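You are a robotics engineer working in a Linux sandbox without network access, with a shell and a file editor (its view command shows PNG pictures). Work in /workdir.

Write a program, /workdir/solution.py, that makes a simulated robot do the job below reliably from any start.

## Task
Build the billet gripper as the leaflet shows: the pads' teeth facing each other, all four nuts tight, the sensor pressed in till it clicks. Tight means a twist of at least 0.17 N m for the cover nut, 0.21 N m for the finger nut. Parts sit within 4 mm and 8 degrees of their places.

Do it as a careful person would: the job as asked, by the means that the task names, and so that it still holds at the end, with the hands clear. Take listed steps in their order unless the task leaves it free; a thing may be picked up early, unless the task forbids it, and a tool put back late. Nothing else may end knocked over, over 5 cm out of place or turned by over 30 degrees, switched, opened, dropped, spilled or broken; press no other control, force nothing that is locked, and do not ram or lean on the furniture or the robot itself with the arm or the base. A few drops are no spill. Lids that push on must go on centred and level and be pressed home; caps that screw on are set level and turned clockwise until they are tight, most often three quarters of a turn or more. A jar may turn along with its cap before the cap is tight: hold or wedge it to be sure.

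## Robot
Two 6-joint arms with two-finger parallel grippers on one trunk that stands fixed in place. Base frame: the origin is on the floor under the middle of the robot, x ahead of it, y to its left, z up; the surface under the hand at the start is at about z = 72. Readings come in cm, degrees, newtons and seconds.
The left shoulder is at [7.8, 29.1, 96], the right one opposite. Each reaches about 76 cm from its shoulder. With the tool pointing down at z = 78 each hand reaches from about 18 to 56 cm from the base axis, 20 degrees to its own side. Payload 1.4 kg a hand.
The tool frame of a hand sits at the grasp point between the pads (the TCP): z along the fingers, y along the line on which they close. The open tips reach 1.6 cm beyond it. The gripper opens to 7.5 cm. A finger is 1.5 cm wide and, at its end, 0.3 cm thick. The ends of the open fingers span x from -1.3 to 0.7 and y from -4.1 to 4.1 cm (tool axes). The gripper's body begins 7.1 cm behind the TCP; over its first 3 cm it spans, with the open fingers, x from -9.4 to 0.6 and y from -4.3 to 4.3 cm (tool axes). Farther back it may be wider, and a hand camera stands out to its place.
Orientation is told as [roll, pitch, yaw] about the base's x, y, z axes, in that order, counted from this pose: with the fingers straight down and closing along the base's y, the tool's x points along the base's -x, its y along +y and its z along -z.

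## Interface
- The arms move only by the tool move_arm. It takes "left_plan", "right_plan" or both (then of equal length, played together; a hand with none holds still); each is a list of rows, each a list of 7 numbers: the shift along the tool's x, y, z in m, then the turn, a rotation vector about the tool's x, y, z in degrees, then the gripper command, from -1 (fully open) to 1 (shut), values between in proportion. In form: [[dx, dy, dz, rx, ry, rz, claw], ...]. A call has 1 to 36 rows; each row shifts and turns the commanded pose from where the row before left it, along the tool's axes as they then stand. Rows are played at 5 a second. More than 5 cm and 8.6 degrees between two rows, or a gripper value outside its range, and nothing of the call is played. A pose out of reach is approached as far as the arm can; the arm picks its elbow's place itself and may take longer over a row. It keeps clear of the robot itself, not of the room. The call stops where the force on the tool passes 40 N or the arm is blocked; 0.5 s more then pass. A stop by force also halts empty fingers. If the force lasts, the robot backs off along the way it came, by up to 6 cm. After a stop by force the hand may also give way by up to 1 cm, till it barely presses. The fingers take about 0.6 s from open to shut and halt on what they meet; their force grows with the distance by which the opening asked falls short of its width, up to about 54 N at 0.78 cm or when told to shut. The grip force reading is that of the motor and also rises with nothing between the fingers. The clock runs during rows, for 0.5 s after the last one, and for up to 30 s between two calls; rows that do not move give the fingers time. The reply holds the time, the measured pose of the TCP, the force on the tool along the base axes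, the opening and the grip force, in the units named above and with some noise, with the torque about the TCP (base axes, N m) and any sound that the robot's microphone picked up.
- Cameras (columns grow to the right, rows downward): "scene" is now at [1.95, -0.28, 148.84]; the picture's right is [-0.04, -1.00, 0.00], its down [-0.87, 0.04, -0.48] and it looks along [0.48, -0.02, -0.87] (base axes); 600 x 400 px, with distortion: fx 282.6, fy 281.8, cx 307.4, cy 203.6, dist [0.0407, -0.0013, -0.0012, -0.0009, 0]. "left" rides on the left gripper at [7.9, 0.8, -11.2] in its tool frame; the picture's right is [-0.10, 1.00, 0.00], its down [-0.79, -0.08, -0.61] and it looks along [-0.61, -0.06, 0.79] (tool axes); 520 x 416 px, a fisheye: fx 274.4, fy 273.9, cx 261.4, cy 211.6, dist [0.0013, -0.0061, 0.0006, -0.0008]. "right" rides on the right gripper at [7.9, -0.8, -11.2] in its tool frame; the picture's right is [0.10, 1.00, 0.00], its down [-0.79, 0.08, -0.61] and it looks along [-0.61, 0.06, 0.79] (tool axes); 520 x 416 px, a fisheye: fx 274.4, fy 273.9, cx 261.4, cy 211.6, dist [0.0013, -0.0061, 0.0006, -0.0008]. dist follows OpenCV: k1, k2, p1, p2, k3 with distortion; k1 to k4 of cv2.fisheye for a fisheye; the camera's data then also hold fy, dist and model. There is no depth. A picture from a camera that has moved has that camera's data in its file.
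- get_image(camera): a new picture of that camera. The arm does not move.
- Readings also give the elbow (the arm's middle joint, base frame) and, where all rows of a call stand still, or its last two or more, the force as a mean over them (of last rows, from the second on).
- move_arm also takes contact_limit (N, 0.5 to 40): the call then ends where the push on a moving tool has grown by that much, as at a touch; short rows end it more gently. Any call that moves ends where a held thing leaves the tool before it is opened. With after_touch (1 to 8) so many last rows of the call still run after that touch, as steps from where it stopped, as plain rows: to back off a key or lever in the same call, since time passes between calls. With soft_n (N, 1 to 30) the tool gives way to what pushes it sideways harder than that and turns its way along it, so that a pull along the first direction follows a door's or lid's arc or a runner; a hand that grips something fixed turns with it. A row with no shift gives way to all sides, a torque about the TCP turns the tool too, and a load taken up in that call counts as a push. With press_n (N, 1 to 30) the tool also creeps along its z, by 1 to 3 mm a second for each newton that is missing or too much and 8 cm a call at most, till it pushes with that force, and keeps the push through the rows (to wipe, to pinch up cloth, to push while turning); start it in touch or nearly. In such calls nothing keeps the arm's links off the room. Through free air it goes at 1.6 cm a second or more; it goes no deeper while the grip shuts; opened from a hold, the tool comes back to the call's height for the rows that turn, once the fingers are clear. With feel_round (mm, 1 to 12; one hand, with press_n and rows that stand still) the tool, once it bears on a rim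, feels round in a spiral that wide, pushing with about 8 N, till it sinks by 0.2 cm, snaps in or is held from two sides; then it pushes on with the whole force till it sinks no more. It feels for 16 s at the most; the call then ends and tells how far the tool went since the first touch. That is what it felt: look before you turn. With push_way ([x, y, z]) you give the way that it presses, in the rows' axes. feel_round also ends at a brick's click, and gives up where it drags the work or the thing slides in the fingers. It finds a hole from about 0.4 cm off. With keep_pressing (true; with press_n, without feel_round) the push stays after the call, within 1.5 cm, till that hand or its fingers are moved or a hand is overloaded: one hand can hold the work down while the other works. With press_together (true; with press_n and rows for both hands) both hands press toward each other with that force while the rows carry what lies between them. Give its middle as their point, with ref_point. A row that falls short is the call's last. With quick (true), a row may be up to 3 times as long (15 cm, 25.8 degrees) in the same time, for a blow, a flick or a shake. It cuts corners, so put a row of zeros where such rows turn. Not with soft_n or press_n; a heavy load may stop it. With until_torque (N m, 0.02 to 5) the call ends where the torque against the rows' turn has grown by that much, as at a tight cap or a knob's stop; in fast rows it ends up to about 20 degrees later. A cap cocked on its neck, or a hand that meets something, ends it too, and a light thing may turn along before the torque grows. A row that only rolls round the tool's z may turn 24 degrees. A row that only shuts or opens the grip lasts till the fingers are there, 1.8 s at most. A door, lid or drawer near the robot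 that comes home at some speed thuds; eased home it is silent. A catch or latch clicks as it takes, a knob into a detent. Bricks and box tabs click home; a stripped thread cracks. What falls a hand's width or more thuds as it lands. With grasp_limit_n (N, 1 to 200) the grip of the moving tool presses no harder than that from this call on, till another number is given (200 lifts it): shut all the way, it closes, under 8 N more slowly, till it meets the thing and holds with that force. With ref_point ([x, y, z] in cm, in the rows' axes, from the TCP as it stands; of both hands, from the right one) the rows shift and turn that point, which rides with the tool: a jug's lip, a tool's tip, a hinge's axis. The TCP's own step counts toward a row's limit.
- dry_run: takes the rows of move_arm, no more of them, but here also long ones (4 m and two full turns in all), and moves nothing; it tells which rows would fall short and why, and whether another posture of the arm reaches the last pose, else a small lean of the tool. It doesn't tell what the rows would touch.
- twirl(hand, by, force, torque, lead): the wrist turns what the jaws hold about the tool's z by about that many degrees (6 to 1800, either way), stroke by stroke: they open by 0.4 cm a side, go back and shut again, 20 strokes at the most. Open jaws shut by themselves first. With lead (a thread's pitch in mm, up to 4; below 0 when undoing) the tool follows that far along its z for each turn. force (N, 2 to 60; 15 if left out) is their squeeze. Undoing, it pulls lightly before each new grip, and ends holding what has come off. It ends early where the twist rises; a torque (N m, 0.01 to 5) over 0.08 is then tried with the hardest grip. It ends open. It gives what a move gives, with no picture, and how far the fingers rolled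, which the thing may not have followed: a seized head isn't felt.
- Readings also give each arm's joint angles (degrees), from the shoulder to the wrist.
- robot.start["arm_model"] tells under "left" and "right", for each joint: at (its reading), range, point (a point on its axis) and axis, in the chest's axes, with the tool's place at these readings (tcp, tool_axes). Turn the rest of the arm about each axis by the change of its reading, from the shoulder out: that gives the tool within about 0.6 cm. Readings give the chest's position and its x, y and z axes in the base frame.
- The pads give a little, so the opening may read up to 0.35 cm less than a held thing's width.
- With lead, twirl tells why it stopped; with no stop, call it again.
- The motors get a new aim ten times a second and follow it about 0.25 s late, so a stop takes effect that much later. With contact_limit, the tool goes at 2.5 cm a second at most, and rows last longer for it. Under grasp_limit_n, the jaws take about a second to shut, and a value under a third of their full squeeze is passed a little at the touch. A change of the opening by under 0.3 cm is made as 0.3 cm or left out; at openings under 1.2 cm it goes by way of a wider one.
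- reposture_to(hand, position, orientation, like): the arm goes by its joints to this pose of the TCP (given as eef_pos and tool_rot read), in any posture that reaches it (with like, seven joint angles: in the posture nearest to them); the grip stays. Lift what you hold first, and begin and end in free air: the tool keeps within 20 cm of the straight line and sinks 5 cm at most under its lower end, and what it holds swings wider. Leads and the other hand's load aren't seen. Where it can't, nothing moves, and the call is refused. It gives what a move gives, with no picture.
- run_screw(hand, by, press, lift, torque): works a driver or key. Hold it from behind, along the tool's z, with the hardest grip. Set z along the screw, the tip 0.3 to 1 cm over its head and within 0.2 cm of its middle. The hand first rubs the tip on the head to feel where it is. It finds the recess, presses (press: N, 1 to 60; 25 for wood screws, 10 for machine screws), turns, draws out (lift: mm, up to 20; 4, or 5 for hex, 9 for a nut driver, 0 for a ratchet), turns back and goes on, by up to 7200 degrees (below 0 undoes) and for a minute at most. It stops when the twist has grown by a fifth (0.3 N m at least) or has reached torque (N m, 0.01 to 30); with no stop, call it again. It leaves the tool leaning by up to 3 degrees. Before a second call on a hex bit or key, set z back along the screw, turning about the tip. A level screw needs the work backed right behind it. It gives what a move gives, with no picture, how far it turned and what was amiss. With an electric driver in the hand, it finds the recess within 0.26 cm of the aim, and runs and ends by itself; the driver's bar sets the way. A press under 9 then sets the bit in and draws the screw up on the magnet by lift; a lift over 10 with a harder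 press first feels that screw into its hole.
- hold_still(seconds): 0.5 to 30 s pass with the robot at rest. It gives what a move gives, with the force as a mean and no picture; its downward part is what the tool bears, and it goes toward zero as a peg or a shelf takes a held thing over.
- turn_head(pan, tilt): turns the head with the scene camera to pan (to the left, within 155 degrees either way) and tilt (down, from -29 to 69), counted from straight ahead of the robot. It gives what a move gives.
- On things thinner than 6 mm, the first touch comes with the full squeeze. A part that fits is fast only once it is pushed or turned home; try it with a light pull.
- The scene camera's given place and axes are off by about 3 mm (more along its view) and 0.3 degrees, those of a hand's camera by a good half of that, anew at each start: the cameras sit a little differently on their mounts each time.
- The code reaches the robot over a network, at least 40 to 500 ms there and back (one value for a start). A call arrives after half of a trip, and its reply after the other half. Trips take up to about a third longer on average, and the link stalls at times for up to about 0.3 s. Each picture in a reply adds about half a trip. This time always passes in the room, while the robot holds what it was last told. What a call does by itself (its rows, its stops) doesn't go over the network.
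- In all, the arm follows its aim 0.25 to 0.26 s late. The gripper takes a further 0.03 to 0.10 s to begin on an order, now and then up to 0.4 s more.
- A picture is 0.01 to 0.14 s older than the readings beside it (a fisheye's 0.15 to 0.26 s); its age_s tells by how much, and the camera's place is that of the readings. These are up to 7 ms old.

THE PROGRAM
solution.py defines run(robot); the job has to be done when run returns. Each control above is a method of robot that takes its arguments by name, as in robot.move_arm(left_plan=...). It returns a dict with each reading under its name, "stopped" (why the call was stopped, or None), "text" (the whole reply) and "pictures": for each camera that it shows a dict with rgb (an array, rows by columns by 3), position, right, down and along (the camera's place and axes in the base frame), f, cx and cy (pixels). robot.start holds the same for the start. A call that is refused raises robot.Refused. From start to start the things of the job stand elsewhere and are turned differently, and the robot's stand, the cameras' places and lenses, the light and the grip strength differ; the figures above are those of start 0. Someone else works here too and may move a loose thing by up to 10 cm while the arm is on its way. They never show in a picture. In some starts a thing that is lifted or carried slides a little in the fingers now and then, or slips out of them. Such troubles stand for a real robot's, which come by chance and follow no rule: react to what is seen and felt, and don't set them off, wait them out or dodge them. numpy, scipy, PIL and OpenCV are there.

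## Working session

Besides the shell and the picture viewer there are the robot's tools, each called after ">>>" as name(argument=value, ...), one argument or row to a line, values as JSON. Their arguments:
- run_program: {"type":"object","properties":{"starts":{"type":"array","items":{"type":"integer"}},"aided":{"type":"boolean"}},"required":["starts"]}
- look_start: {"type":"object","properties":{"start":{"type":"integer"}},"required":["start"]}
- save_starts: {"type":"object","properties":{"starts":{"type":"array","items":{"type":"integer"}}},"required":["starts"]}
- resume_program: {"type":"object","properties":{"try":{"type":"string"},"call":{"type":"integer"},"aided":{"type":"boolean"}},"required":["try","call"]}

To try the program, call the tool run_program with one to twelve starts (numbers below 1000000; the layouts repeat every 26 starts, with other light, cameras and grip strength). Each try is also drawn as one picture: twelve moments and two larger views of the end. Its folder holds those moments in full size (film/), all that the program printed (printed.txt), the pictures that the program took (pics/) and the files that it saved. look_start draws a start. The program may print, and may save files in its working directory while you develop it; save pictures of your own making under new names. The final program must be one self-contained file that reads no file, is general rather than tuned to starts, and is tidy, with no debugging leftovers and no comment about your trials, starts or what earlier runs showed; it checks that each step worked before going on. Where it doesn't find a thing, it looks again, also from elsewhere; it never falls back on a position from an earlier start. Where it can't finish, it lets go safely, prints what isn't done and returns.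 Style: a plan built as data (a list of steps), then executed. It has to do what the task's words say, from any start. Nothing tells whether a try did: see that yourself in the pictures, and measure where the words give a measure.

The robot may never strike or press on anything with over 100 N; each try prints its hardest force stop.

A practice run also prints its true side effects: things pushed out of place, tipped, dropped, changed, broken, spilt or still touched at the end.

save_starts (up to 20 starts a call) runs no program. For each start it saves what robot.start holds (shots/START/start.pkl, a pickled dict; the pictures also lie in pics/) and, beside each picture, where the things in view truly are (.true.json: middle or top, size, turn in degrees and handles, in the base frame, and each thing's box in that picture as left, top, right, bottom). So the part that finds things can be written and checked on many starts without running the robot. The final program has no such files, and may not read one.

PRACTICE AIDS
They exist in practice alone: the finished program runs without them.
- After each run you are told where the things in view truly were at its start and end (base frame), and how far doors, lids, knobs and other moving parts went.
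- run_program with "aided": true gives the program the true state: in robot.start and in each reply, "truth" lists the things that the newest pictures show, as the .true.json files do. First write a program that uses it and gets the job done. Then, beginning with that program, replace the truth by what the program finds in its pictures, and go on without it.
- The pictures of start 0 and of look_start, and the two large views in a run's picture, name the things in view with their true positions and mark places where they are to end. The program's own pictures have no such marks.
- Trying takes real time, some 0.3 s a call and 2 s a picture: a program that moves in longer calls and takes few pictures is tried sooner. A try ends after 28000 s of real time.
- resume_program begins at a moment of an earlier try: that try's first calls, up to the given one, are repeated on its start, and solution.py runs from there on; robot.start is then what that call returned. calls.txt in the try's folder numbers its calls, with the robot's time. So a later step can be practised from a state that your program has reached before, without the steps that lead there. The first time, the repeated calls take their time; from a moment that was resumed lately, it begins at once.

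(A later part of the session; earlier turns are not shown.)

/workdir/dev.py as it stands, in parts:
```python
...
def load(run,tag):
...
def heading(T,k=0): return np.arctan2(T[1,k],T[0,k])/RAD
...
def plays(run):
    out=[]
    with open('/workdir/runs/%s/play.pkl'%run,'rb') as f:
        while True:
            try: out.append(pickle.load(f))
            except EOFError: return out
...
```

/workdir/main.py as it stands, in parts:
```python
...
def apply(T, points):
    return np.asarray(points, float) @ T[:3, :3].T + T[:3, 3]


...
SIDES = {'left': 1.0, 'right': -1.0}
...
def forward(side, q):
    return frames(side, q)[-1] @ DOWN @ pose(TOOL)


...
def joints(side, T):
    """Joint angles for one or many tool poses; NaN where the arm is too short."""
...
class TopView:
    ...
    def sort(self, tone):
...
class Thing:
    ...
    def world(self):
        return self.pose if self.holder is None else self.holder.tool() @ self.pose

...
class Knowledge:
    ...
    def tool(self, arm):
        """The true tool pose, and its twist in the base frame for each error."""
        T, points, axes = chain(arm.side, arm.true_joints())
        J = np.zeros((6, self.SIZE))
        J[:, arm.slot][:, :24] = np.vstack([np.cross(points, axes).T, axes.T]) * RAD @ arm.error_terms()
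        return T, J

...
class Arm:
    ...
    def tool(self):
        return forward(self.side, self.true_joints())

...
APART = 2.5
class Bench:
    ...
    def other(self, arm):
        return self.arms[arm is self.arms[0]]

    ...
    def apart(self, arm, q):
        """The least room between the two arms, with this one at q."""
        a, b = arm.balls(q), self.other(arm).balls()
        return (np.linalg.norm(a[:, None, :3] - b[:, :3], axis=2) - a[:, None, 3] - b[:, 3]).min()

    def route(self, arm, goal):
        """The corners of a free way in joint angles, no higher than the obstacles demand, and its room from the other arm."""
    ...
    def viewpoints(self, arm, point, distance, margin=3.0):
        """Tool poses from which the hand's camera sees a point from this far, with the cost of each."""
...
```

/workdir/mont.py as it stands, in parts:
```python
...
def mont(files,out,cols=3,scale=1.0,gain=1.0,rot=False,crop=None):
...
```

```bash
cd /workdir/runs; awk '/Done: right finger\./{p=1} p' 045_start3/log.txt | cut -c1-170 | head -150
```

```text
Done: right finger.
== saved 8 at call 698 time 1420.2 real 652
   TRUE gripper finger [51.9, 7.8, 80.3] -91.0 7
   TRUE gripper finger [51.8, -0.1, 80.3] -89.0 7
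#702 carry finger nut left 0.95 final Grip(point=(0, 0, 1.05), across=0, width=3.2, cost=0, skew=0, short=0) 30.02 30.01
  #704 l sees finger nut q0.76 n110 blur 2.9 surprise 4.2
#710 reach again [ 0.27  0.31 -0.51] [ 0.24  0.26 -0.51]
#715 reach again [-0.08  0.35 -0.6 ] [-0.07  0.38 -0.57]
Trouble: the left hand does not get down to its place.
== saved t717 at call 717 time 1451.6 real 662
#725 carry finger nut left 1.36 final Grip(point=(0, 0, 1.05), across=0, width=3.2, cost=0, skew=0, short=0) 30.02 30.0
  #727 l sees finger nut q0.76 n108 blur 3.3 surprise 5.4
#733 pick miss [ 0.14 -0.09 -0.28 -0.56  0.6  -0.17]
#734 closed 3.08 3.2
  #736 l sees finger nut(held) q0.74 n93 blur 2.4 surprise 4.2
#736 stroke 31.34 [ 35 -85] 0
#737 hover [-0.27 -0.11  1.97  0.22  0.87 -0.57]
#738 watch [True] [-0.26 -0.33  2.   -0.04  0.71 -0.81]
  #741 r sees finger nut(held) q0.47 n49 blur 1.9 surprise 2.2
#741 watch [True, True] [-0.17 -0.29  1.97 -0.14  0.66 -0.78]
  #744 r sees finger nut(held) q0.47 n51 blur 0.7 surprise 2.5
#744 watch [True, True] [-0.12 -0.17  1.87 -0.02  0.43 -0.41]
#750 tap [0.  0.4] [0.02 0.39 0.43] [-0.01  0.41  0.39] [-0.02  0.42  1.06  1.71  0.57  0.39]
#757 tap [0. 0.] [-0.03 -0.04 -0.25] [ 0.06 -0.1  -0.29] [ 0.06 -0.1   1.07  0.32  0.47 -0.29]
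#763 tap [-0.05  0.05] [-0.02  0.07 -0.17] [ 0.02 -0.03 -0.33] [ 0.01 -0.02  1.    0.38  0.57 -0.33]
#769 tap [ 0.01 -0.1 ] [ 0.04 -0.05 -0.31] [-0.02 -0.05 -0.39] [-0.03 -0.04  1.03  0.39  0.78 -0.39]
#775 tap [0.07 0.1 ] [ 0.04  0.15 -0.14] [ 0.07  0.13 -0.12] [ 0.06  0.14  1.01  0.87  0.75 -0.12]
#783 tap [-0.14 -0.02] [-0.23 -0.02 -0.57] [-0.2  -0.08 -0.63] [-0.2  -0.07  1.04  0.09  1.11 -0.63]
#788 tap [ 0.13 -0.08] [ 0.08 -0.06 -0.41] [ 0.07 -0.16 -0.57] [ 0.05 -0.16  1.01  0.18  0.65 -0.57]
#794 tap [-0.04  0.17] [ 0.    0.15 -0.3 ] [ 0.1   0.12 -0.22] [ 0.09  0.12  1.03  0.55  0.39 -0.22]
#799 tap [-0.09 -0.16] [-0.1  -0.15 -0.76] [-0.12 -0.19 -0.85] [-0.13 -0.18  1.01 -0.12  1.17 -0.85]
#805 tap [0.19 0.07] [ 0.23  0.03 -0.39] [ 0.11  0.12 -0.36] [ 0.1   0.12  1.05  0.6   0.36 -0.36]
#811 tap [-0.19  0.08] [-0.17  0.08 -0.59] [-0.17  0.11 -0.59] [-0.18  0.12  1.    0.63  1.06 -0.59]
#819 tap [ 0.09 -0.2 ] [ 0.02 -0.18 -1.03] [ 0.07 -0.22 -1.13] [ 0.07 -0.22  1.05 -0.24  0.68 -1.13]
#825 tap [0.07 0.22] [ 0.01  0.24 -0.46] [-0.03  0.2  -0.6 ] [-0.05  0.21  0.99  0.93  0.91 -0.6 ]
#831 tap [-0.21 -0.12] [-0.23 -0.11 -1.15] [-0.29 -0.13 -1.16] [-0.3  -0.12  1.03 -0.08  1.47 -1.16]
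#838 tap [ 0.25 -0.05] [ 0.29  0.01 -0.68] [ 0.33 -0.09 -0.58] [ 0.24 -0.04  0.69  0.47  0.3  -0.58]
   #841 move_arm: ['stopped in row 6 (left hand): the held thing left the tool; the commanded pose is now the measured one']
Trouble: the left hand was stopped: stopped in row 6 (left hand): the held thing left the tool; the commanded pose is now the measured one.
== saved t843 at call 843 time 1639.8 real 749
#852 carry finger nut right 2.5 final Grip(point=(0, 0, 1.05), across=0, width=3.2, cost=0, skew=0, short=0) 45.0 45.03
#859 pick miss [-0.04 -0.02 -0.01 -0.45  0.15  0.06]
#860 closed 3.01 3.2
#862 stroke 45.7 [65 10] 45
#863 hover [ 0.16 -0.28  2.42 -0.2   0.09 -0.33]
  #864 r sees slider q0.51 n30 blur 2.5 surprise 1.4
#864 watch [True] [ 0.12 -0.43  2.36 -0.39  0.16 -0.5 ]
  #866 r sees slider q0.42 n30 blur 1.7 surprise 0.9
  #867 l sees finger nut(held) q0.51 n20 blur 1.3 surprise 0.6
#867 watch [True, True] [ 0.12 -0.36  2.36 -0.42  0.25 -0.42]
  #869 r sees slider q0.43 n41 blur 1.7 surprise 1.8
  #870 l sees finger nut(held) q0.51 n21 blur 0.8 surprise 0.8
#870 watch [True, True] [ 0.24 -0.26  2.37 -0.14 -0.12 -0.48]
#879 tap [0.  0.4] [0.03 0.45 1.02] [0.03 0.46 1.05] [ 0.24  0.62  2.41  2.23 -0.93  1.05]
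#886 tap [0. 0.] [ 0.07 -0.01  0.17] [ 0.1  -0.06  0.2 ] [ 0.09 -0.07  2.36  0.95 -0.54  0.2 ]
#895 tap [-0.05  0.05] [-0.13  0.06  0.64] [-0.12  0.11  0.69] [-0.12  0.11  2.41  1.05 -0.27  0.69]
#900 tap [ 0.01 -0.1 ] [ 0.03 -0.06  0.28] [-0.01 -0.03  0.37] [-0.01 -0.03  2.38  0.76 -0.44  0.37]
#906 tap [0.07 0.1 ] [0.06 0.08 0.5 ] [0.02 0.11 0.49] [ 0.01  0.1   2.36  1.   -0.61  0.49]
#911 tap [-0.14 -0.02] [-0.13 -0.02  0.48] [-0.13 -0.06  0.49] [-0.13 -0.06  2.42  0.64 -0.17  0.49]
#920 tap [ 0.13 -0.08] [-0.04 -0.16  0.06] [-0.04 -0.16  0.05] [-0.04 -0.16  2.42  0.31 -0.53  0.05]
#929 tap [-0.04  0.17] [-0.13  0.    0.45] [-0.16 -0.03  0.49] [-0.16 -0.03  2.42  0.71 -0.11  0.49]
#938 tap [-0.09 -0.16] [-0.22 -0.27  0.11] [-0.24 -0.3   0.09] [-0.25 -0.31  2.36  0.03  0.03  0.09]
#944 tap [0.19 0.07] [0.22 0.08 0.23] [0.25 0.12 0.23] [ 0.29  0.15  2.66  1.26 -1.68  0.23]
#950 tap [0.24 0.62] [0.3  0.68 1.23] [0.26 0.68 1.28] [ 0.31  0.71  2.69  2.45 -1.59  1.28]
#959 tap [ 0.09 -0.07] [ 0.04 -0.07  0.15] [-0.02 -0.12  0.14] [ 0.02 -0.09  2.7   0.58 -0.7   0.14]
#966 tap [-0.12  0.11] [-0.13  0.11  0.68] [-0.07  0.04  0.52] [-0.03  0.07  2.67  0.97 -0.46  0.52]
#973 tap [-0.01 -0.03] [-0.01 -0.01  0.26] [-0.03 -0.05  0.22] [ 0.01 -0.02  2.7   0.65 -0.63  0.22]
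#980 tap [0.01 0.1 ] [-0.01  0.1   0.45] [-0.04  0.11  0.43] [ 0.03  0.16  2.87  1.23 -1.02  0.43]
#988 tap [-0.13 -0.06] [-0.19 -0.06  0.44] [-0.21  0.01  0.5 ] [-0.14  0.06  2.82  0.97 -0.6   0.5 ]
#994 tap [-0.04 -0.16] [-0.08 -0.19  0.1 ] [ 0.05 -0.03  0.12] [ 0.11  0.01  2.82  0.65 -0.9   0.12]
#1002 tap [-0.16 -0.03] [-0.22  0.    0.57] [-0.19  0.05  0.5 ] [-0.12  0.1   2.84  0.98 -0.6   0.5 ]
#1009 tap [-0.25 -0.31] [-0.32 -0.34  0.02] [-0.29 -0.2   0.08] [-0.23 -0.16  2.79  0.21 -0.41  0.08]
#1016 tap [-0.19  0.08] [-0.15  0.05  0.49] [-0.1  -0.01  0.42] [-0.04  0.04  2.8   1.   -0.67  0.42]
#1020 tap [ 0.09 -0.2 ] [ 0.05 -0.23 -0.35] [ 0.09 -0.3  -0.38] [ 0.15 -0.26  2.8   0.34 -1.09 -0.38]
#1028 tap [0.07 0.22] [0.05 0.2  0.56] [-0.05  0.19  0.53] [ 0.01  0.24  2.8   1.47 -1.05  0.53]
#1035 tap [-0.21 -0.12] [-0.23 -0.19  0.02] [-0.16 -0.14  0.07] [-0.1  -0.09  2.81  0.5  -0.49  0.07]
#1044 tap [ 0.25 -0.05] [ 0.1  -0.16 -0.55] [ 0.12 -0.11 -0.6 ] [ 0.19 -0.06  2.83  0.49 -1.1  -0.6 ]
#1049 tap [-0.15  0.21] [-0.2   0.2   0.43] [-0.15  0.19  0.41] [-0.09  0.23  2.81  1.33 -0.48  0.41]
#1057 tap [-0.03 -0.27] [-0.03 -0.29 -0.7 ] [-0.04 -0.34 -0.87] [ 0.02 -0.3   2.8   0.12 -0.73 -0.87]
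#1066 tap [0.21 0.18] [-0.    0.09 -0.2 ] [-0.06  0.09 -0.29] [ 0.01  0.14  2.85  1.09 -0.76 -0.29]
#1071 tap [-0.29  0.01] [-0.34 -0.02 -0.05] [-0.41 -0.04 -0.05] [-0.32  0.02  2.98  0.83  0.06 -0.05]
#1078 tap [0.29 0.15] [ 0.28  0.1  -0.73] [ 0.2   0.11 -0.69] [ 0.28  0.17  2.94  1.2  -1.49 -0.69]
#1084 tap [0.31 0.71] [0.29 0.69 0.24] [0.28 0.7  0.21] [ 0.37  0.77  2.98  2.54 -1.41  0.21]
#1089 tap [ 0.02 -0.09] [ 0.07 -0.09 -0.99] [ 0.12 -0.04 -1.03] [ 0.2   0.02  2.96  0.92 -0.97 -1.03]
#1098 tap [-0.03  0.07] [-0.14 -0.02 -0.72] [-0.11  0.05 -0.69] [-0.02  0.12  3.02  1.13 -0.33 -0.69]
#1107 tap [ 0.01 -0.02] [ 0.13  0.05 -1.14] [ 0.12 -0.   -1.11] [ 0.2   0.06  2.95  1.05 -0.81 -1.11]
#1113 tap [ 0.21 -0.21] [ 0.16 -0.2  -1.52] [ 0.25 -0.1  -1.59] [ 0.33 -0.04  2.95  0.8  -0.96 -1.59]
#1120 tap [-0.01  0.3 ] [ 0.02  0.25 -0.57] [ 0.06  0.28 -0.73] [ 0.15  0.34  2.96  1.76 -0.77 -0.73]
#1123 hover [ 0.11  0.26  2.97  0.77 -0.38 -0.15]
  #1124 r sees slider q0.45 n33 blur 2.4 surprise 2.0
#1124 watch [True] [ 0.    0.11  2.35 -0.63  1.09 -0.16]
  #1126 r sees slider q0.46 n33 blur 2.4 surprise 2.3
#1127 watch [True, True] [-0.09  0.06  2.32 -0.79  1.13  0.09]
  #1129 r sees slider q0.44 n26 blur 1.8 surprise 1.6
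#1130 watch [True, True] [0.06 0.15 2.34 0.17 0.03 0.11]
#1139 tap [0.  0.4] [-0.17  0.27  0.49] [-0.04  0.34  0.41] [ 0.17  0.5   2.38  1.47 -0.86  0.41]
#1144 tap [0. 0.] [-0.01  0.04 -0.29] [-0.    0.04 -0.33] [-0.01  0.04  2.34  0.65 -0.59 -0.33]
#1152 tap [-0.05  0.05] [-0.07 -0.   -0.18] [-0.2  -0.06 -0.18] [-0.21 -0.06  2.31  0.46  0.21 -0.18]
#1161 tap [ 0.01 -0.1 ] [-0.15 -0.25 -0.64] [-0.28 -0.31 -0.59] [-0.29 -0.32  2.32 -0.19  0.35 -0.59]
#1170 tap [0.07 0.1 ] [ 0.02  0.   -0.61] [-0.03 -0.11 -0.68] [-0.04 -0.12  2.33  0.37 -0.07 -0.68]
#1175 tap [-0.14 -0.02] [-0.17 -0.07 -0.59] [-0.05  0.07 -0.61] [-0.05  0.06  2.34  0.44  0.01 -0.61]
#1182 tap [ 0.13 -0.08] [ 0.12 -0.09 -1.15] [ 0.13 -0.1  -1.15] [ 0.13 -0.1   2.35  0.4  -0.42 -1.15]
#1190 tap [-0.04  0.17] [-0.06  0.15 -0.51] [-0.05  0.1  -0.48] [-0.05  0.1   2.35  0.88  0.04 -0.48]
#1195 tap [-0.09 -0.16] [-0.07 -0.15 -0.8 ] [-0.11 -0.08 -0.78] [-0.1  -0.08  2.39  0.37  0.18 -0.78]
#1204 tap [0.19 0.07] [ 0.05 -0.03 -0.98] [-0.06 -0.05 -0.92] [-0.07 -0.05  2.34  0.41  0.11 -0.92]
#1212 tap [-0.19  0.08] [-0.18  0.06 -0.65] [-0.16 -0.04 -0.68] [-0.16 -0.04  2.34  0.68  0.23 -0.68]
#1220 tap [ 0.09 -0.2 ] [ 0.11 -0.2  -1.52] [ 0.18 -0.2  -1.52] [ 0.17 -0.2   2.32  0.13 -0.15 -1.52]
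#1227 tap [0.07 0.22] [ 0.02  0.17 -0.55] [-0.08  0.11 -0.62] [-0.08  0.11  2.39  0.81  0.2  -0.62]
#1234 tap [-0.21 -0.12] [-0.18 -0.05 -0.67] [-0.22 -0.02 -0.63] [-0.22 -0.02  2.37  0.54  0.46 -0.63]
#1240 tap [ 0.25 -0.05] [ 0.25 -0.02 -1.17] [ 0.2  -0.02 -1.22] [ 0.21 -0.01  2.39  0.7  -0.45 -1.22]
#1245 tap [-0.15  0.21] [-0.14  0.18 -0.36] [-0.16  0.19 -0.24] [-0.16  0.19  2.4   1.11  0.35 -0.24]
#1252 tap [-0.03 -0.27] [-0.01 -0.34 -1.41] [-0.08 -0.3  -1.3 ] [-0.09 -0.3   2.34 -0.07  0.33 -1.3 ]
#1259 tap [0.21 0.18] [ 0.16  0.13 -0.85] [ 0.04  0.03 -0.81] [ 0.05  0.03  2.39  0.75 -0.01 -0.81]
#1266 tap [-0.29  0.01] [-0.31  0.05 -0.36] [-0.31  0.02 -0.37] [-0.31  0.02  2.38  0.64  0.57 -0.37]
#1272 tap [ 0.21 -0.21] [ 0.21 -0.24 -1.51] [ 0.28 -0.16 -1.39] [ 0.27 -0.17  2.31  0.22 -0.23 -1.39]
#1279 tap [-0.01  0.3 ] [-0.    0.25 -0.29] [-0.1   0.22 -0.3 ] [-0.1   0.22  2.35  1.16  0.02 -0.3 ]
#1282 hover [-0.15 -0.02  2.39 -0.06  0.22 -0.07]
  #1283 r sees slider q0.44 n32 blur 2.3 surprise 1.6
#1283 watch [True] [-0.08 -0.1   2.37 -0.51  0.65 -0.17]
  #1285 r sees slider q0.43 n35 blur 2.3 surprise 1.5
  #1285 r sees finger nut(held) q0.55 n90 blur 1.2 surprise 0.4
  #1286 l sees finger nut(held) q0.53 n30 blur 1.9 surprise 0.7
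#1286 watch [True, True] [-0.1  -0.16  2.36 -0.67  0.73 -0.2 ]
  #1288 r sees slider q0.41 n24 blur 2.4 surprise 0.7
  #1289 l sees finger nut(held) q0.52 n30 blur 0.8 surprise 0.7
#1289 watch [True, True] [ 0.09  0.04  2.36  0.    0.12 -0.04]
#1294 tap [0.  0.4] [-0.05  0.38  0.83] [0.16 0.48 0.8 ] [ 0.36  0.64  2.36  1.84 -1.3   0.8 ]
#1300 tap [0. 0.] [-0.02 -0.04  0.03] [-0.05  0.   -0.04] [-0.04  0.    2.38  0.27 -0.4  -0.04]
#1307 tap [-0.05  0.05] [-0.04  0.05 -0.  ] [-0.05  0.02  0.  ] [-0.05  0.02  2.38  0.32 -0.18  0.  ]
#1314 tap [ 0.01 -0.1 ] [-0.   -0.1  -0.26] [ 0.02 -0.07 -0.2 ] [ 0.01 -0.08  2.34  0.31 -0.43 -0.2 ]
#1321 tap [0.07 0.1 ] [ 0.08  0.07 -0.07] [ 0.02 -0.04 -0.11] [ 0.02 -0.04  2.39  0.36 -0.3  -0.11]
#1326 tap [-0.14 -0.02] [-0.17 -0.03  0.15] [-0.19 -0.    0.14] [-0.19  0.    2.39  0.28  0.02  0.14]
#1332 tap [ 0.13 -0.08] [ 0.1  -0.04 -0.37] [ 0.14 -0.05 -0.42] [ 0.14 -0.05  2.38  0.41 -0.79 -0.42]
#1341 tap [-0.04  0.17] [0.01 0.17 0.14] [0.03 0.22 0.2 ] [ 0.03  0.22  2.35  0.88 -0.6   0.2 ]
#1348 tap [-0.09 -0.16] [-0.12 -0.22 -0.32] [-0.13 -0.24 -0.38] [-0.13 -0.24  2.38 -0.01 -0.13 -0.38]
#1357 tap [0.19 0.07] [ 0.17 -0.02 -0.4 ] [ 0.15  0.05 -0.35] [ 0.15  0.05  2.4   0.55 -0.93 -0.35]
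#1362 tap [-0.19  0.08] [-0.23  0.11  0.26] [-0.16  0.02  0.24] [-0.17  0.02  2.33  0.57 -0.07  0.24]
#1367 tap [ 0.09 -0.2 ] [ 0.08 -0.23 -0.72] [ 0.07 -0.2  -0.68] [ 0.08 -0.2   2.39 -0.03 -0.56 -0.68]
#1373 tap [0.07 0.22] [0.06 0.23 0.25] [0.02 0.3  0.21] [ 0.02  0.3   2.37  0.9  -0.57  0.21]
#1379 tap [-0.21 -0.12] [-0.23 -0.07  0.03] [-0.19  0.    0.05] [-0.19  0.    2.37  0.34  0.08  0.05]
#1387 tap [ 0.25 -0.05] [ 0.28  0.03 -0.59] [ 0.3   0.04 -0.7 ] [ 0.3   0.05  2.38  0.57 -1.33 -0.7 ]
#1394 tap [-0.15  0.21] [-0.16  0.2   0.23] [-0.08  0.25  0.27] [-0.08  0.26  2.38  0.91 -0.41  0.27]
#1402 tap [-0.03 -0.27] [-0.01 -0.3  -0.93] [ 0.05 -0.31 -0.99] [ 0.05 -0.31  2.37 -0.18 -0.45 -0.99]
#1408 tap [0.21 0.18] [ 0.28  0.18 -0.41] [ 0.26  0.2  -0.44] [ 0.26  0.2   2.38  0.97 -1.19 -0.44]
#1415 tap [-0.29  0.01] [-0.24  0.04  0.01] [-0.17  0.06 -0.03] [-0.16  0.06  2.37  0.68 -0.1  -0.03]
#1420 tap [ 0.21 -0.21] [ 0.17 -0.2  -0.92] [ 0.19 -0.19 -0.86] [ 0.18 -0.19  2.32  0.23 -0.8  -0.86]
#1426 tap [-0.01  0.3 ] [-0.06  0.32  0.3 ] [-0.04  0.32  0.21] [-0.04  0.32  2.37  1.27 -0.5   0.21]
Trouble: the left finger nut does not take the thread.
== saved t1426 at call 1426 time 2422.7 real 1139
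  #1443 l sees housing q0.75 n196 blur 1.2 surprise 3.7
```

```bash
cd /workdir/runs; for d in 03[5-9]_* 04*; do [ -f $d/log.txt ] && grep -B3 "move_arm.*left the tool" $d/log.txt | cut -c1-110 | sed "s/^/$d /"; done | grep -v "^.* --$" | grep -v " sees " | cut -c1-140; grep -h "slipped out" 0[34]*/log.txt | wc -l
```

```text
037_start1 #86 pick miss [ 0.03  0.02  0.    0.39 -0.13 -0.04]
037_start1 #87 closed 2.74 2.74
037_start1    #88 move_arm: ['stopped in row 6 (left hand): the held thing left the tool; the commanded pose is now the m
037_start2 #118 pick miss [-0.16 -0.08  0.04 -0.14  0.45  0.21]
037_start2 #119 closed 2.73 2.74
037_start2    #124 move_arm: ['stopped in row 3 (right hand): the held thing left the tool; the commanded pose is now the
037_start3 #45 carry slider right 9.74 relay Grip(point=(0, 0, 5.2), across=120, width=0.72, cost=2, skew=0, short=None) 
037_start3 #56 pick miss [-0.06 -0.07 -0.08 -0.27  0.28 -0.24]
037_start3 #57 closed 0.66 0.72
037_start3    #60 move_arm: ['stopped in row 6 (right hand): the held thing left the tool; the commanded pose is now the 
041_start2 #1852 carry finger nut right 0.7 final Grip(point=(0, 0, 1.05), across=0, width=3.2, cost=0, skew=0, short=0) 
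041_start2 #1860 pick miss [0.07 0.03 0.06 0.07 0.01 0.05]
041_start2 #1861 closed 3.04 3.2
041_start2    #1862 move_arm: ['stopped in row 5 (right hand): the held thing left the tool; the commanded pose is now th
041_start2 #2779 pick miss [ 0.04 -0.03  0.02  0.09  0.25 -0.01]
041_start2 #2780 closed 2.94 3.0
041_start2    #2781 move_arm: ['stopped in row 5 (left hand): the held thing left the tool; the commanded pose is now the
041_start3 == saved t757 at call 757 time 1527.1 real 811
041_start3    #758 reposture_to: ['stops so far: 1, the hardest at 40 N']
041_start3    #759 move_arm: ['stops so far: 1, the hardest at 40 N']
041_start3    #760 move_arm: ['heard: thud', 'stops so far: 1, the hardest at 40 N', 'stopped in row 19 (left hand): the 
041_start8 #109 carry slider left -0.54 final Grip(point=(0, 0, 3.05), across=90, width=2.74, cost=0, skew=0, short=0) 20
041_start8 #118 pick miss [ 0.05 -0.02  0.03 -0.34  0.23 -0.01]
041_start8 #119 closed 2.73 2.74
041_start8    #120 move_arm: ['stopped in row 5 (left hand): the held thing left the tool; the commanded pose is now the 
045_start3 #192 pick miss [-0.31 -0.05  0.09 -0.27  0.65  0.02]
045_start3 #193 closed 5.57 5.6
045_start3    #194 move_arm: ['stopped in row 7 (left hand): the held thing left the tool; the commanded pose is now the 
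045_start3 #214 pick miss [ 0.03  0.03  0.01  0.22  0.12 -0.32]
045_start3 #215 closed 4.53 4.58
045_start3    #216 move_arm: ['stopped in row 6 (left hand): the held thing left the tool; the commanded pose is now the 
045_start3 #825 tap [0.07 0.22] [ 0.01  0.24 -0.46] [-0.03  0.2  -0.6 ] [-0.05  0.21  0.99  0.93  0.91 -0.6 ]
045_start3 #831 tap [-0.21 -0.12] [-0.23 -0.11 -1.15] [-0.29 -0.13 -1.16] [-0.3  -0.12  1.03 -0.08  1.47 -1.16]
045_start3 #838 tap [ 0.25 -0.05] [ 0.29  0.01 -0.68] [ 0.33 -0.09 -0.58] [ 0.24 -0.04  0.69  0.47  0.3  -0.58]
045_start3    #841 move_arm: ['stopped in row 6 (left hand): the held thing left the tool; the commanded pose is now the 
045_start8 #200 pick miss [-0.04 -0.    0.02 -0.04  0.06 -0.  ]
045_start8 #201 closed 4.51 4.58
045_start8    #202 move_arm: ['stopped in row 6 (left hand): the held thing left the tool; the commanded pose is now the 
045_start8 #744 carry finger left 0.03 final Grip(point=(0, 3.96, 0.95), across=90, width=2.78, cost=0, skew=0, short=0) 
045_start8 #752 pick miss [ 0.25 -0.05  0.09  0.39 -0.25 -0.36]
045_start8 #753 closed 2.75 2.78
045_start8    #756 move_arm: ['stopped in row 5 (left hand): the held thing left the tool; the commanded pose is now the 
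0
```

```bash
cd /workdir/runs; awk '/Done: left pad\./{p=1} p' 045_start7/log.txt | cut -c1-190 | head -60
```

```text
Done: left pad.
== saved 11 at call 850 time 1807.8 real 839
   TRUE toothed pad [64.1, -7.2, 72.8] -105.0 0
   TRUE toothed pad [43.2, 2.4, 80.9] -92.0 1
#857 carry pad right 8.41 relay Grip(point=(0, 0, 1.0), across=0, width=3.4, cost=3.5, skew=-30, short=None) 40.0 40.0
#868 pick miss [ 0.08  0.01  0.08  0.01 -0.41  0.03]
#869 closed 4.3 3.4
#873 carry pad right 8.5 relay Grip(point=(0, 0, 1.0), across=0, width=3.4, cost=3.5, skew=-30, short=None) 40.0 40.0
#880 pick miss [-0.04 -0.05  0.15  0.06 -0.03  0.19]
#881 closed 4.3 3.4
#885 carry pad right 8.46 relay Grip(point=(0, 0, 1.0), across=0, width=3.4, cost=3.5, skew=-30, short=None) 40.0 40.0
#892 pick miss [-0.02 -0.02 -0.01  0.56  0.41  0.32]
#893 closed 4.3 3.4
#897 carry pad right 8.38 relay Grip(point=(0, 0, 1.0), across=0, width=3.4, cost=3.5, skew=-30, short=None) 45.0 45.0
#904 pick miss [ 0.03  0.    0.1  -0.14  0.32  0.23]
#905 closed 4.3 3.4
#909 carry pad right 8.4 relay Grip(point=(0, 0, 1.0), across=0, width=3.4, cost=3.5, skew=-30, short=None) 45.0 45.0
#915 pick miss [0.   0.04 0.06 0.32 0.49 0.24]
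#916 closed 4.27 3.4
#920 carry pad right 8.37 relay Grip(point=(0, 0, 1.0), across=0, width=3.4, cost=3.5, skew=-30, short=None) 45.0 45.0
#928 pick miss [-0.11  0.04 -0.13  0.43  0.61  0.45]
#929 closed 4.3 3.4
#933 carry pad right 8.37 relay Grip(point=(0, 0, 1.0), across=0, width=3.4, cost=3.5, skew=-30, short=None) 45.0 45.0
#942 pick miss [ 0.07 -0.04  0.11 -0.05  0.68  0.17]
#943 closed 4.27 3.4
#947 carry pad right 8.35 relay Grip(point=(0, 0, 1.0), across=0, width=3.4, cost=3.5, skew=-30, short=None) 45.0 45.0
#955 pick miss [ 0.05  0.06 -0.    0.39 -0.25  0.24]
#956 closed 4.27 3.4
#960 carry pad right 8.34 relay Grip(point=(0, 0, 1.0), across=0, width=3.4, cost=3.5, skew=-30, short=None) 45.0 45.0
#968 pick miss [ 0.07  0.09 -0.04  0.6  -0.17  0.46]
#969 closed 4.3 3.4
#973 carry pad right 8.33 relay Grip(point=(0, 0, 1.0), across=0, width=3.4, cost=3.5, skew=-30, short=None) 45.0 45.0
#982 pick miss [-0.03  0.01 -0.07  0.37  0.1   0.49]
#983 closed 4.3 3.4
#987 carry pad right 8.31 relay Grip(point=(0, 0, 1.0), across=0, width=3.4, cost=3.5, skew=-30, short=None) 45.0 45.0
#997 pick miss [ 0.15  0.09  0.05  0.61 -0.8   0.3 ]
#998 closed 4.3 3.4
#1002 carry pad right 8.32 relay Grip(point=(0, 0, 1.0), across=0, width=3.4, cost=3.5, skew=-30, short=None) 45.0 45.0
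#1010 pick miss [-0.05  0.07 -0.04  0.6  -0.02  0.59]
#1011 closed 4.27 3.4
Trouble: the pad could not be picked up.
== saved t1013 at call 1013 time 2199.2 real 1107
#1021 carry pad right 8.29 relay Grip(point=(0, 0, 1.0), across=0, width=3.4, cost=3.5, skew=-30, short=None) 45.0 45.0
#1026 pick miss [ 0.03  0.   -0.04  0.15 -0.09  0.16]
#1027 closed 4.27 3.4
#1031 carry pad right 8.32 relay Grip(point=(0, 0, 1.0), across=0, width=3.4, cost=3.5, skew=-30, short=None) 45.0 45.0
#1038 pick miss [-0.02 -0.02  0.01 -0.06  0.09 -0.07]
#1039 closed 4.3 3.4
#1043 carry pad right 8.31 relay Grip(point=(0, 0, 1.0), across=0, width=3.4, cost=3.5, skew=-30, short=None) 45.0 45.0
#1052 pick miss [-0.1  -0.11  0.04 -0.44  0.79  0.06]
#1053 closed 4.3 3.4
#1057 carry pad right 8.3 relay Grip(point=(0, 0, 1.0), across=0, width=3.4, cost=3.5, skew=-30, short=None) 45.0 45.0
#1061 pick miss [ 0.04  0.04 -0.03  0.14  0.07  0.23]
#1062 closed 4.3 3.4
#1066 carry pad right 8.34 relay Grip(point=(0, 0, 1.0), across=0, width=3.4, cost=3.5, skew=-30, short=None) 45.0 45.0
#1073 pick miss [ 0.03  0.07 -0.02  0.19  0.09  0.15]
#1074 closed 4.27 3.4
#1078 carry pad right 8.31 relay Grip(point=(0, 0, 1.0), across=0, width=3.4, cost=3.5, skew=-30, short=None) 45.0 45.0
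#1087 pick miss [-0.02 -0.02  0.07  0.08 -0.01 -0.08]
#1088 closed 4.3 3.4
```

```bash
cd /workdir; cat > a9.py <<'E'
import sys
from dev import *
for p in plays(sys.argv[1]):
    if int(sys.argv[2])<=p['c']<=int(sys.argv[3]):
        T=forward(SIDES[p['arm']],p['q1']);C=forward(SIDES[p['arm']],p['c1'])
        print(p['c'],p['arm'],p['n'],p['k'],'tcp',T[:3,3],'cmd',C[:3,3],'hd %.0f'%heading(T,1),'open',p['opening'],'F',p['force'],p['torque'],p['load'])
E
python a9.py 045_start3 835 850; sed -n 836,846p runs/045_start3/calls.txt | cut -c1-200; cd runs; grep -h -A6 "carry pad.*skew=[-1-9]" 0[34]*/log.txt | grep -E "carry|closed" | sed -E 's/.*(across=[0-9]+).*(skew=-?[0-9]+).*/\1 \2/; s/#[0-9]+ //' | paste - - | sort | uniq -c
```

```text
835 left 1 {'pace': 0.4, 'wait': 1} tcp [56.14  6.67 85.67] cmd [56.62  6.61 87.13] hd 88 open 3.04 F [3.7, -2.2, -1.4] [0.01, 0.02, 0.02] finger nut
836 left 1 {'pace': 0.4, 'wait': 1} tcp [56.27  6.86 85.74] cmd [56.67  6.75 87.15] hd 89 open 3.04 F [4.3, -2.8, -0.7] [-0.01, 0.06, -0.01] finger nut
837 left 1 {'pace': 0.4, 'wait': 1} tcp [56.25  6.82 85.74] cmd [56.57  6.51 87.12] hd 89 open 3.04 F [3.5, -0.9, -1.3] [-0.01, -0.03, 0.03] finger nut
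838 left 5 {} tcp [56.06  6.82 84.63] cmd [55.89  6.99 83.59] hd 89 open 3.04 F [-5.4, 4.0, 1.8] [-0.24, -0.06, -0.02] finger nut
839 right 2 {'pace': 1.0, 'wait': 0} tcp [ 21.8  -54.62  98.63] cmd [ 21.49 -54.47  98.93] hd 35 open 4.42 F [1.9, -5.5, 2.1] [0.02, -0.05, 0.05] None
843 left 6 {} tcp [57.42  7.86 85.09] cmd [57.41  7.83 85.06] hd 126 open 0.0 F [-0.5, 0.4, -0.4] [-0.01, -0.02, -0.01] finger nut
845 left 0 {'wait': 2, 'grasp_limit_n': 200} tcp [57.45  7.91 85.09] cmd [57.44  7.9  85.09] hd 126 open 0.99 F [0.2, 0.2, -0.7] [0.02, -0.04, -0.02] None
846 left 4 {'wait': 2} tcp [57.27  8.06 88.59] cmd [57.46  7.96 89.31] hd 126 open 0.99 F [-2.1, 0.4, -1.2] [0.02, -0.04, 0.0] None
848 left 2 {'pace': 1.0, 'wait': 0} tcp [23.48 54.82 98.67] cmd [23.39 54.77 98.81] hd 145 open 0.99 F [0.0, 1.6, 0.6] [0.03, 0.1, 0.07] None
836 1626.1 s move_arm
837 1627.3 s move_arm
838 1629.1 s move_arm
839 1634.2 s move_arm
840 1635.2 s reposture_to
841 1637.8 s move_arm
842 1638.8 s reposture_to
843 1639.8 s reposture_to
844 1640.8 s reposture_to
845 1642.3 s move_arm
846 1644.7 s move_arm
      1 across=0 skew=-15	across=0 skew=-30
      1 across=0 skew=-30	closed 3.36 3.4
      9 across=0 skew=-30	closed 4.27 3.4
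     14 across=0 skew=-30	closed 4.3 3.4
      2 across=0 skew=0	closed 1.1 1.1
      1 across=0 skew=15	closed 3.39 3.4
      1 across=90 skew=0	closed 2.93 3.0
      1 closed 2.93 3.0	
      1 closed 3.36 3.4	across=90 skew=0
      1 closed 4.27 3.4	across=0 skew=-15
      8 closed 4.27 3.4	across=0 skew=-30
      5 closed 4.3 3.4	across=0 skew=-30
```

```bash
cd /workdir/runs; awk '/Done: right finger\./{p=1} p' 045_start5/log.txt | cut -c1-150 | grep -v " tap " | head -50;  awk '/Done: right finger\./{p=1} p' 045_start5/log.txt | grep " tap " | awk '{print}' | sed -E 's/.*\[([^]]*)\]$/\1/' | awk '{printf "(%s %s %s) ", $1,$2,$3}' | cut -c1-1500
```

```text
Done: right finger.
== saved 8 at call 617 time 1153.2 real 520
   TRUE gripper finger [51.8, 17.9, 80.3] -90.0 7
   TRUE gripper finger [51.8, 9.9, 80.3] -90.0 7
#621 carry finger nut left 0.4 final Grip(point=(0, 0, 1.05), across=0, width=3.2, cost=0, skew=0, short=0) 25.02 25.0
#629 pick miss [-0.03  0.1  -0.23  0.6  -0.16  0.13]
#630 closed 3.12 3.2
#632 stroke 25.1 [  70 -100] 25
#633 hover [-0.17 -0.11  2.16  0.14  0.61 -0.  ]
#634 watch [True] [-0.15 -0.26  2.2  -0.03  0.55 -0.13]
#635 watch [True] [-0.16 -0.26  2.21 -0.04  0.58 -0.14]
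#637 watch [True] [-0.01 -0.21  1.92 -0.11  0.21 -0.32]
#776 hover [-0.06 -0.13  1.89  0.13  0.76 -0.12]
#777 watch [True] [-0.08 -0.24  1.97  0.11  0.53 -0.18]
#778 watch [True] [-0.11 -0.25  1.99  0.1   0.55 -0.18]
#780 watch [True] [-0.28 -0.18  1.48  0.1   0.7  -0.23]
#903 hover [-0.55  0.06  1.69  0.25  1.26  0.02]
#904 watch [True] [-0.49  0.05  1.71  0.29  0.96  0.05]
#905 watch [True] [-0.5   0.05  1.72  0.3   0.95  0.06]
#907 watch [True] [-0.14 -0.14  1.68 -0.04  0.13 -0.13]
Trouble: the left finger nut does not take the thread.
== saved t1056 at call 1056 time 1680.0 real 753
  #1060 l sees housing q0.71 n205 blur 1.8 surprise 3.8
  #1071 l sees housing q0.71 n273 blur 1.3 surprise 3.9
#1071 carry finger nut left 0.16 final Grip(point=(0, 0, 1.05), across=0, width=3.2, cost=0, skew=0, short=0) 20.01 19.99
#1080 pick miss [ 0.15 -0.03  0.09  0.63 -0.49 -0.01]
#1081 closed 3.12 3.2
#1083 stroke 20.43 [ 65 -95] 20
#1084 hover [-0.12  0.46  1.91  0.72  0.66  0.  ]
#1085 watch [True] [-0.11  0.47  1.9   0.76  0.71  0.  ]
#1088 watch [True, True] [-0.05  0.45  1.85  0.86  0.6  -0.01]
#1091 watch [True, True] [-0.07  0.27  1.44  0.13  0.45  0.2 ]
#1109 turned [   0.07   -0.37    0.76   -0.17   -0.79 -109.97]
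#1110 pulled [   0.04   -0.21    0.78   -0.27   -0.51 -109.81]
#1114 stroke left 10.0 80 -105 0.72
#1121 stroke -105 6.61 3.08 0.08 [-0.08, 0.06, 0.1] [ 0.01 -0.05 -0.22]
#1124 start [0.03 0.37 0.33]
#1127 stroke -105 5.96 3.04 0.03 [0.02, 0.09, 0.07] [-0.06 -0.19 -0.52]
#1130 start [ 0.04  0.01 -0.21]
#1132 stroke -105 5.32 3.04 0.07 [-0.04, 0.02, 0.07] [-0.01 -0.02 -0.27]
#1135 start [-0.05  0.05  0.06]
#1137 stroke -105 4.68 3.04 0.04 [0.06, 0.11, 0.06] [0.09 0.15 0.36]
#1140 start [ 0.3  -0.17 -0.02]
#1142 stroke -105 4.04 3.08 0.05 [-0.03, -0.13, 0.1] [ 0.07 -0.12 -0.1 ]
#1145 start [-0.04  0.05 -0.48]
#1148 stroke -105 3.4 3.12 0.07 [-0.02, -0.04, 0.09] [ 0.04 -0.18 -0.03]
#1151 start [0.04 0.02 0.  ]
#1153 stroke -105 2.75 3.12 0.05 [0.07, -0.08, 0.1] [ 0.12 -0.07  0.03]
#1156 start [0.05 0.08 0.1 ]
#1158 stroke -105 2.11 3.04 0.06 [0.03, -0.05, 0.07] [0.23 0.01 0.38]
(-0.05 0.37 0.96) (0.12 -0.06 0.92) (0.06 -0.02 0.92) (0.14 -0.14 0.89) (0.2 0.02 0.9) (-0.08 -0.12 0.89) (0.08 -0.02 0.87) (0.01 0.16 0.89) (-0.05 -0.31 0.84) (0.22 0.07 0.89) (-0.29 0.02 0.87) (0.12 -0.29 0.86) (0. 0.23 0.86) (-0.28 -0.13 0.89) (0.21 -0.15 0.89) (-0.09 0.09 0.87) (-0.05 -0.39 0.87) (0.21 0.24 0.88) (-0.19 -0.07 0.9) (0.24 -0.33 0.88) (0.23 0.23 0.88) (-0.03 0.24 0.97) (0.06 -0.06 0.94) (-0.07 0.02 0.96) (0.27 -0.19 0.95) (0.15 0.02 0.96) (-0.07 -0.1 0.96) (0.24 -0.06 0.94) (-0.13 0.1 0.93) (-0.07 -0.23 0.91) (0.24 0.02 0.91) (-0.2 0.06 0.95) (0.07 -0.15 0.92) (0.1 0.12 0.95) (-0.2 -0.14 0.96) (0.28 -0.09 0.95) (-0.26 0.21 0.95) (-0.05 -0.32 0.9) (0.13 0.23 0.92) (-0.4 0.1 0.96) (0.26 -0.28 0.94) (0.03 0.31 0.93) (-0.11 0.3 1.) (-0.23 -0.04 0.94) (0. -0.07 0.94) (-0.02 -0.22 0.94) (0.15 0.09 0.97) (-0.12 -0.06 0.94) (0.08 -0.12 0.96) (-0.13 0.22 0.97) (-0.14 -0.15 0.98) (-0.09 0.05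 1.) (-0.27 0.07 0.95) (-0.01 -0.22 0.94) (0.12 0.24 0.97) (-0.37 -0.04 0.95) (0.25 -0.06 0.95) (-0.29 0.34 1.) (-0.1 -0.2 0.95) (-0.07 0.22 0.94) (-0.61 0.14 0.96) (0.03 -0.16 0.94) (-0.34 0.41 0.96) (0.04 0.46 1.21) (0.09 0.1 0.87) (0.03 0.25 1.11) (-0.04 -0.04 0.81) (-0.13 0.01 0.18) 
```

```bash
cd /workdir; cat mont.py; ls runs/045_start5/m | awk -F_ '$1>=620 && $1<=640 || $1>=1083 && $1<=1092' | tr '\n' ' '
```

```text
import cv2, numpy as np, sys, glob
def mont(files,out,cols=3,scale=1.0,gain=1.0,rot=False,crop=None):
    ims=[]
    for f in files:
        im=cv2.imread(f) if isinstance(f,str) else f
        if crop: im=im[crop[1]:crop[3],crop[0]:crop[2]]
        if rot: im=im[::-1,::-1].copy()
        im=cv2.resize(im,None,fx=scale,fy=scale,interpolation=cv2.INTER_CUBIC if scale>1 else cv2.INTER_AREA)
        if gain!=1: im=np.clip(255*(im/255.*gain)**0.8,0,255).astype(np.uint8)
        if isinstance(f,str): cv2.putText(im,f.split('/')[-1][:-4],(4,14),0,0.5,(0,255,255),1)
        ims.append(im)
    h=max(i.shape[0] for i in ims); w=max(i.shape[1] for i in ims)
    ims=[cv2.copyMakeBorder(i,0,h-i.shape[0],0,w-i.shape[1],0) for i in ims]
    while len(ims)%cols: ims.append(np.zeros_like(ims[0]))
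    cv2.imwrite(out,np.vstack([np.hstack(ims[i:i+cols]) for i in range(0,len(ims),cols)]))
0621_fingernut.jpg 0623_fingernut.jpg 0625_fingernut.jpg 0632_fingernut.jpg 0634_fingernut.jpg 0634_housing.jpg 0635_fingernut.jpg 0635_housing.jpg 0637_fingernut.jpg 0637_housing.jpg 1083_fingernut.jpg 1083_housing.jpg 1085_fingernut.jpg 1085_housing.jpg 1087_fingernut.jpg 1087_housing.jpg 1088_fingernut.jpg 1088_housing.jpg 1090_fingernut.jpg 1090_housing.jpg 1091_fingernut.jpg 1091_housing.jpg 
```

```bash
cd /workdir; python -c "
from mont import *
R='runs/045_start5/m/'
mont([R+f for f in ['0634_fingernut.jpg','0634_housing.jpg','0637_fingernut.jpg','0637_housing.jpg','1088_fingernut.jpg','1088_housing.jpg']],'v.png',3,1.0)"
```

```text
(no output)
```

View /workdir/v.png

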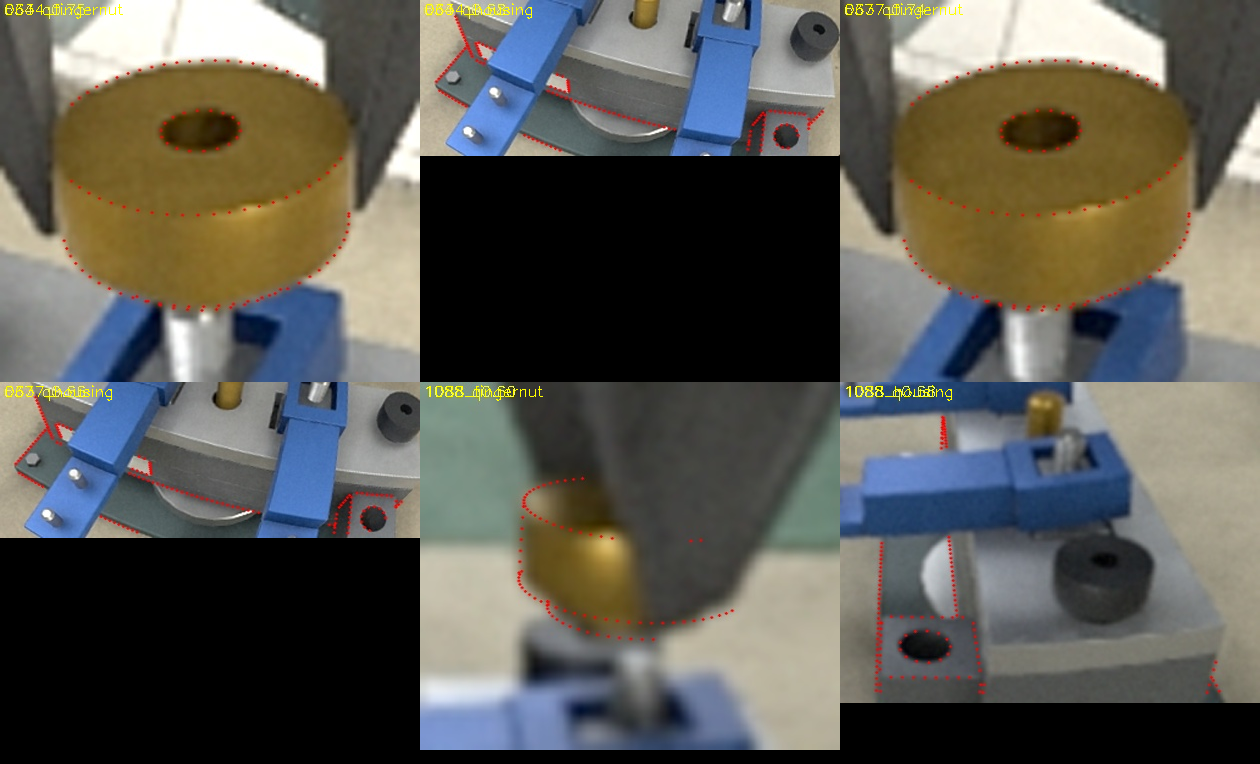

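```bash
cd /workdir; cat > t23.py <<'E'
import sys
from dev import *
b=load(sys.argv[1],sys.argv[2])
arm=[a for a in b.arms if a.load][0]; other=b.other(arm); thing=arm.load
point=apply(thing.world(),thing.kind.nose); print(arm.name,point,arm.q,other.q)
for ds in ((20,),(24,),(29,),(35,),(42,)):
    tools, costs = (np.concatenate(parts) for parts in zip(*(b.viewpoints(other, point, d) for d in ds)))
    if not len(tools): print(ds,0); continue
    rays = point - (tools @ other.mount)[:, :3, 3]
    distance = np.linalg.norm(rays, axis=1)
    own = (point - (arm.tool() @ arm.mount)[:3, 3])[:2]
    across = np.abs(rays[:, 0] * own[1] - rays[:, 1] * own[0]) / np.linalg.norm(own) / distance
    merit = 6 * np.minimum(across, 0.75) - distance / 6 - 0.4 * costs
    ap=np.array([b.apart(other,joints(other.side,T)) for T in tools])
    ok=ap>APART+1
    print(ds,len(tools),'ok',ok.sum(),'best apart',ap.max().round(1),'across',np.sort(across[ok])[::-1][:5])
    for k in np.argsort(-merit*1.0):
        if ok[k]:
            try: print('   ',tools[k][:3,3],merit[k].round(2),across[k].round(2),ap[k].round(1),b.route(other,tools[k])[1])
            except Trouble as e: print(e)
            break
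E
python t23.py 045_start5 t1056; cd runs; for s in 1 3 5 7 8 9; do echo -n "start $s: "; awk '/hover/{n=0} /watch/{n++; if(n==3) print ($0 ~ /watch \[[A-Za-z]+\] /)?"ONE":"2"} /^Done/{print substr($2,1,1) substr($3,1,3) substr($4,1,1) ";"}' 045_start$s/log.txt | tr '\n' ' '; echo; done
```

```text
left [54.54 18.53 81.87] [ 17.37  47.43  69.37  44.5  110.97  44.9 ] [-56.02  13.08  86.73  78.61  91.62   0.58]
(20,) 8 ok 0 best apart -5.0 across []
(24,) 14 ok 0 best apart -1.9 across []
(29,) 18 ok 0 best apart 2.9 across []
(35,) 22 ok 5 best apart 8.1 across [0.83 0.74 0.69 0.63 0.58]
    [51.14 -0.77 91.73] -2.13 0.74 6.8 6.815969378073907
(42,) 24 ok 17 best apart 14.6 across [0.83 0.74 0.69 0.63 0.58]
    [49.98 -7.32 93.93] -3.39 0.74 13.0 12.972147178898567
start 1: 2 p; 2 lsli; 2 rsli; 2 c; 2 lcovn; 2 rcovn; 2 lfin; 2 rfin; 2 lfinn; 2 rfinn; 2 lpad; 2 rpad; 2 s; 
start 3: 2 p; 2 lsli; 2 rsli; 2 c; 2 lcovn; 2 rcovn; 2 lfin; 2 rfin; 2 2 2 2 2 2 2 
start 5: 2 p; 2 lsli; 2 rsli; 2 c; ONE lcovn; 2 rcovn; 2 lfin; 2 rfin; ONE ONE ONE 2 lfinn; 2 rfinn; 2 
start 7: 2 p; 2 lsli; 2 rsli; 2 c; 2 lcovn; 2 rcovn; 2 lfin; 2 rfin; 2 lfinn; 2 rfinn; 2 lpad; 2 rpad; 2 s; 
start 8: 2 p; 2 lsli; 2 rsli; 2 2 2 c; ONE lcovn; 2 rcovn; 2 lfin; 2 rfin; 2 lfinn; 2 rfinn; 2 lpad; 2 rpad; 2 s; 
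start 9: 2 p; 2 lsli; 2 rsli; 2 c; 2 lcovn; 2 rcovn; 2 lfin; 2 rfin; 2 lfinn; 2 rfinn; 2 lpad; 2 
```

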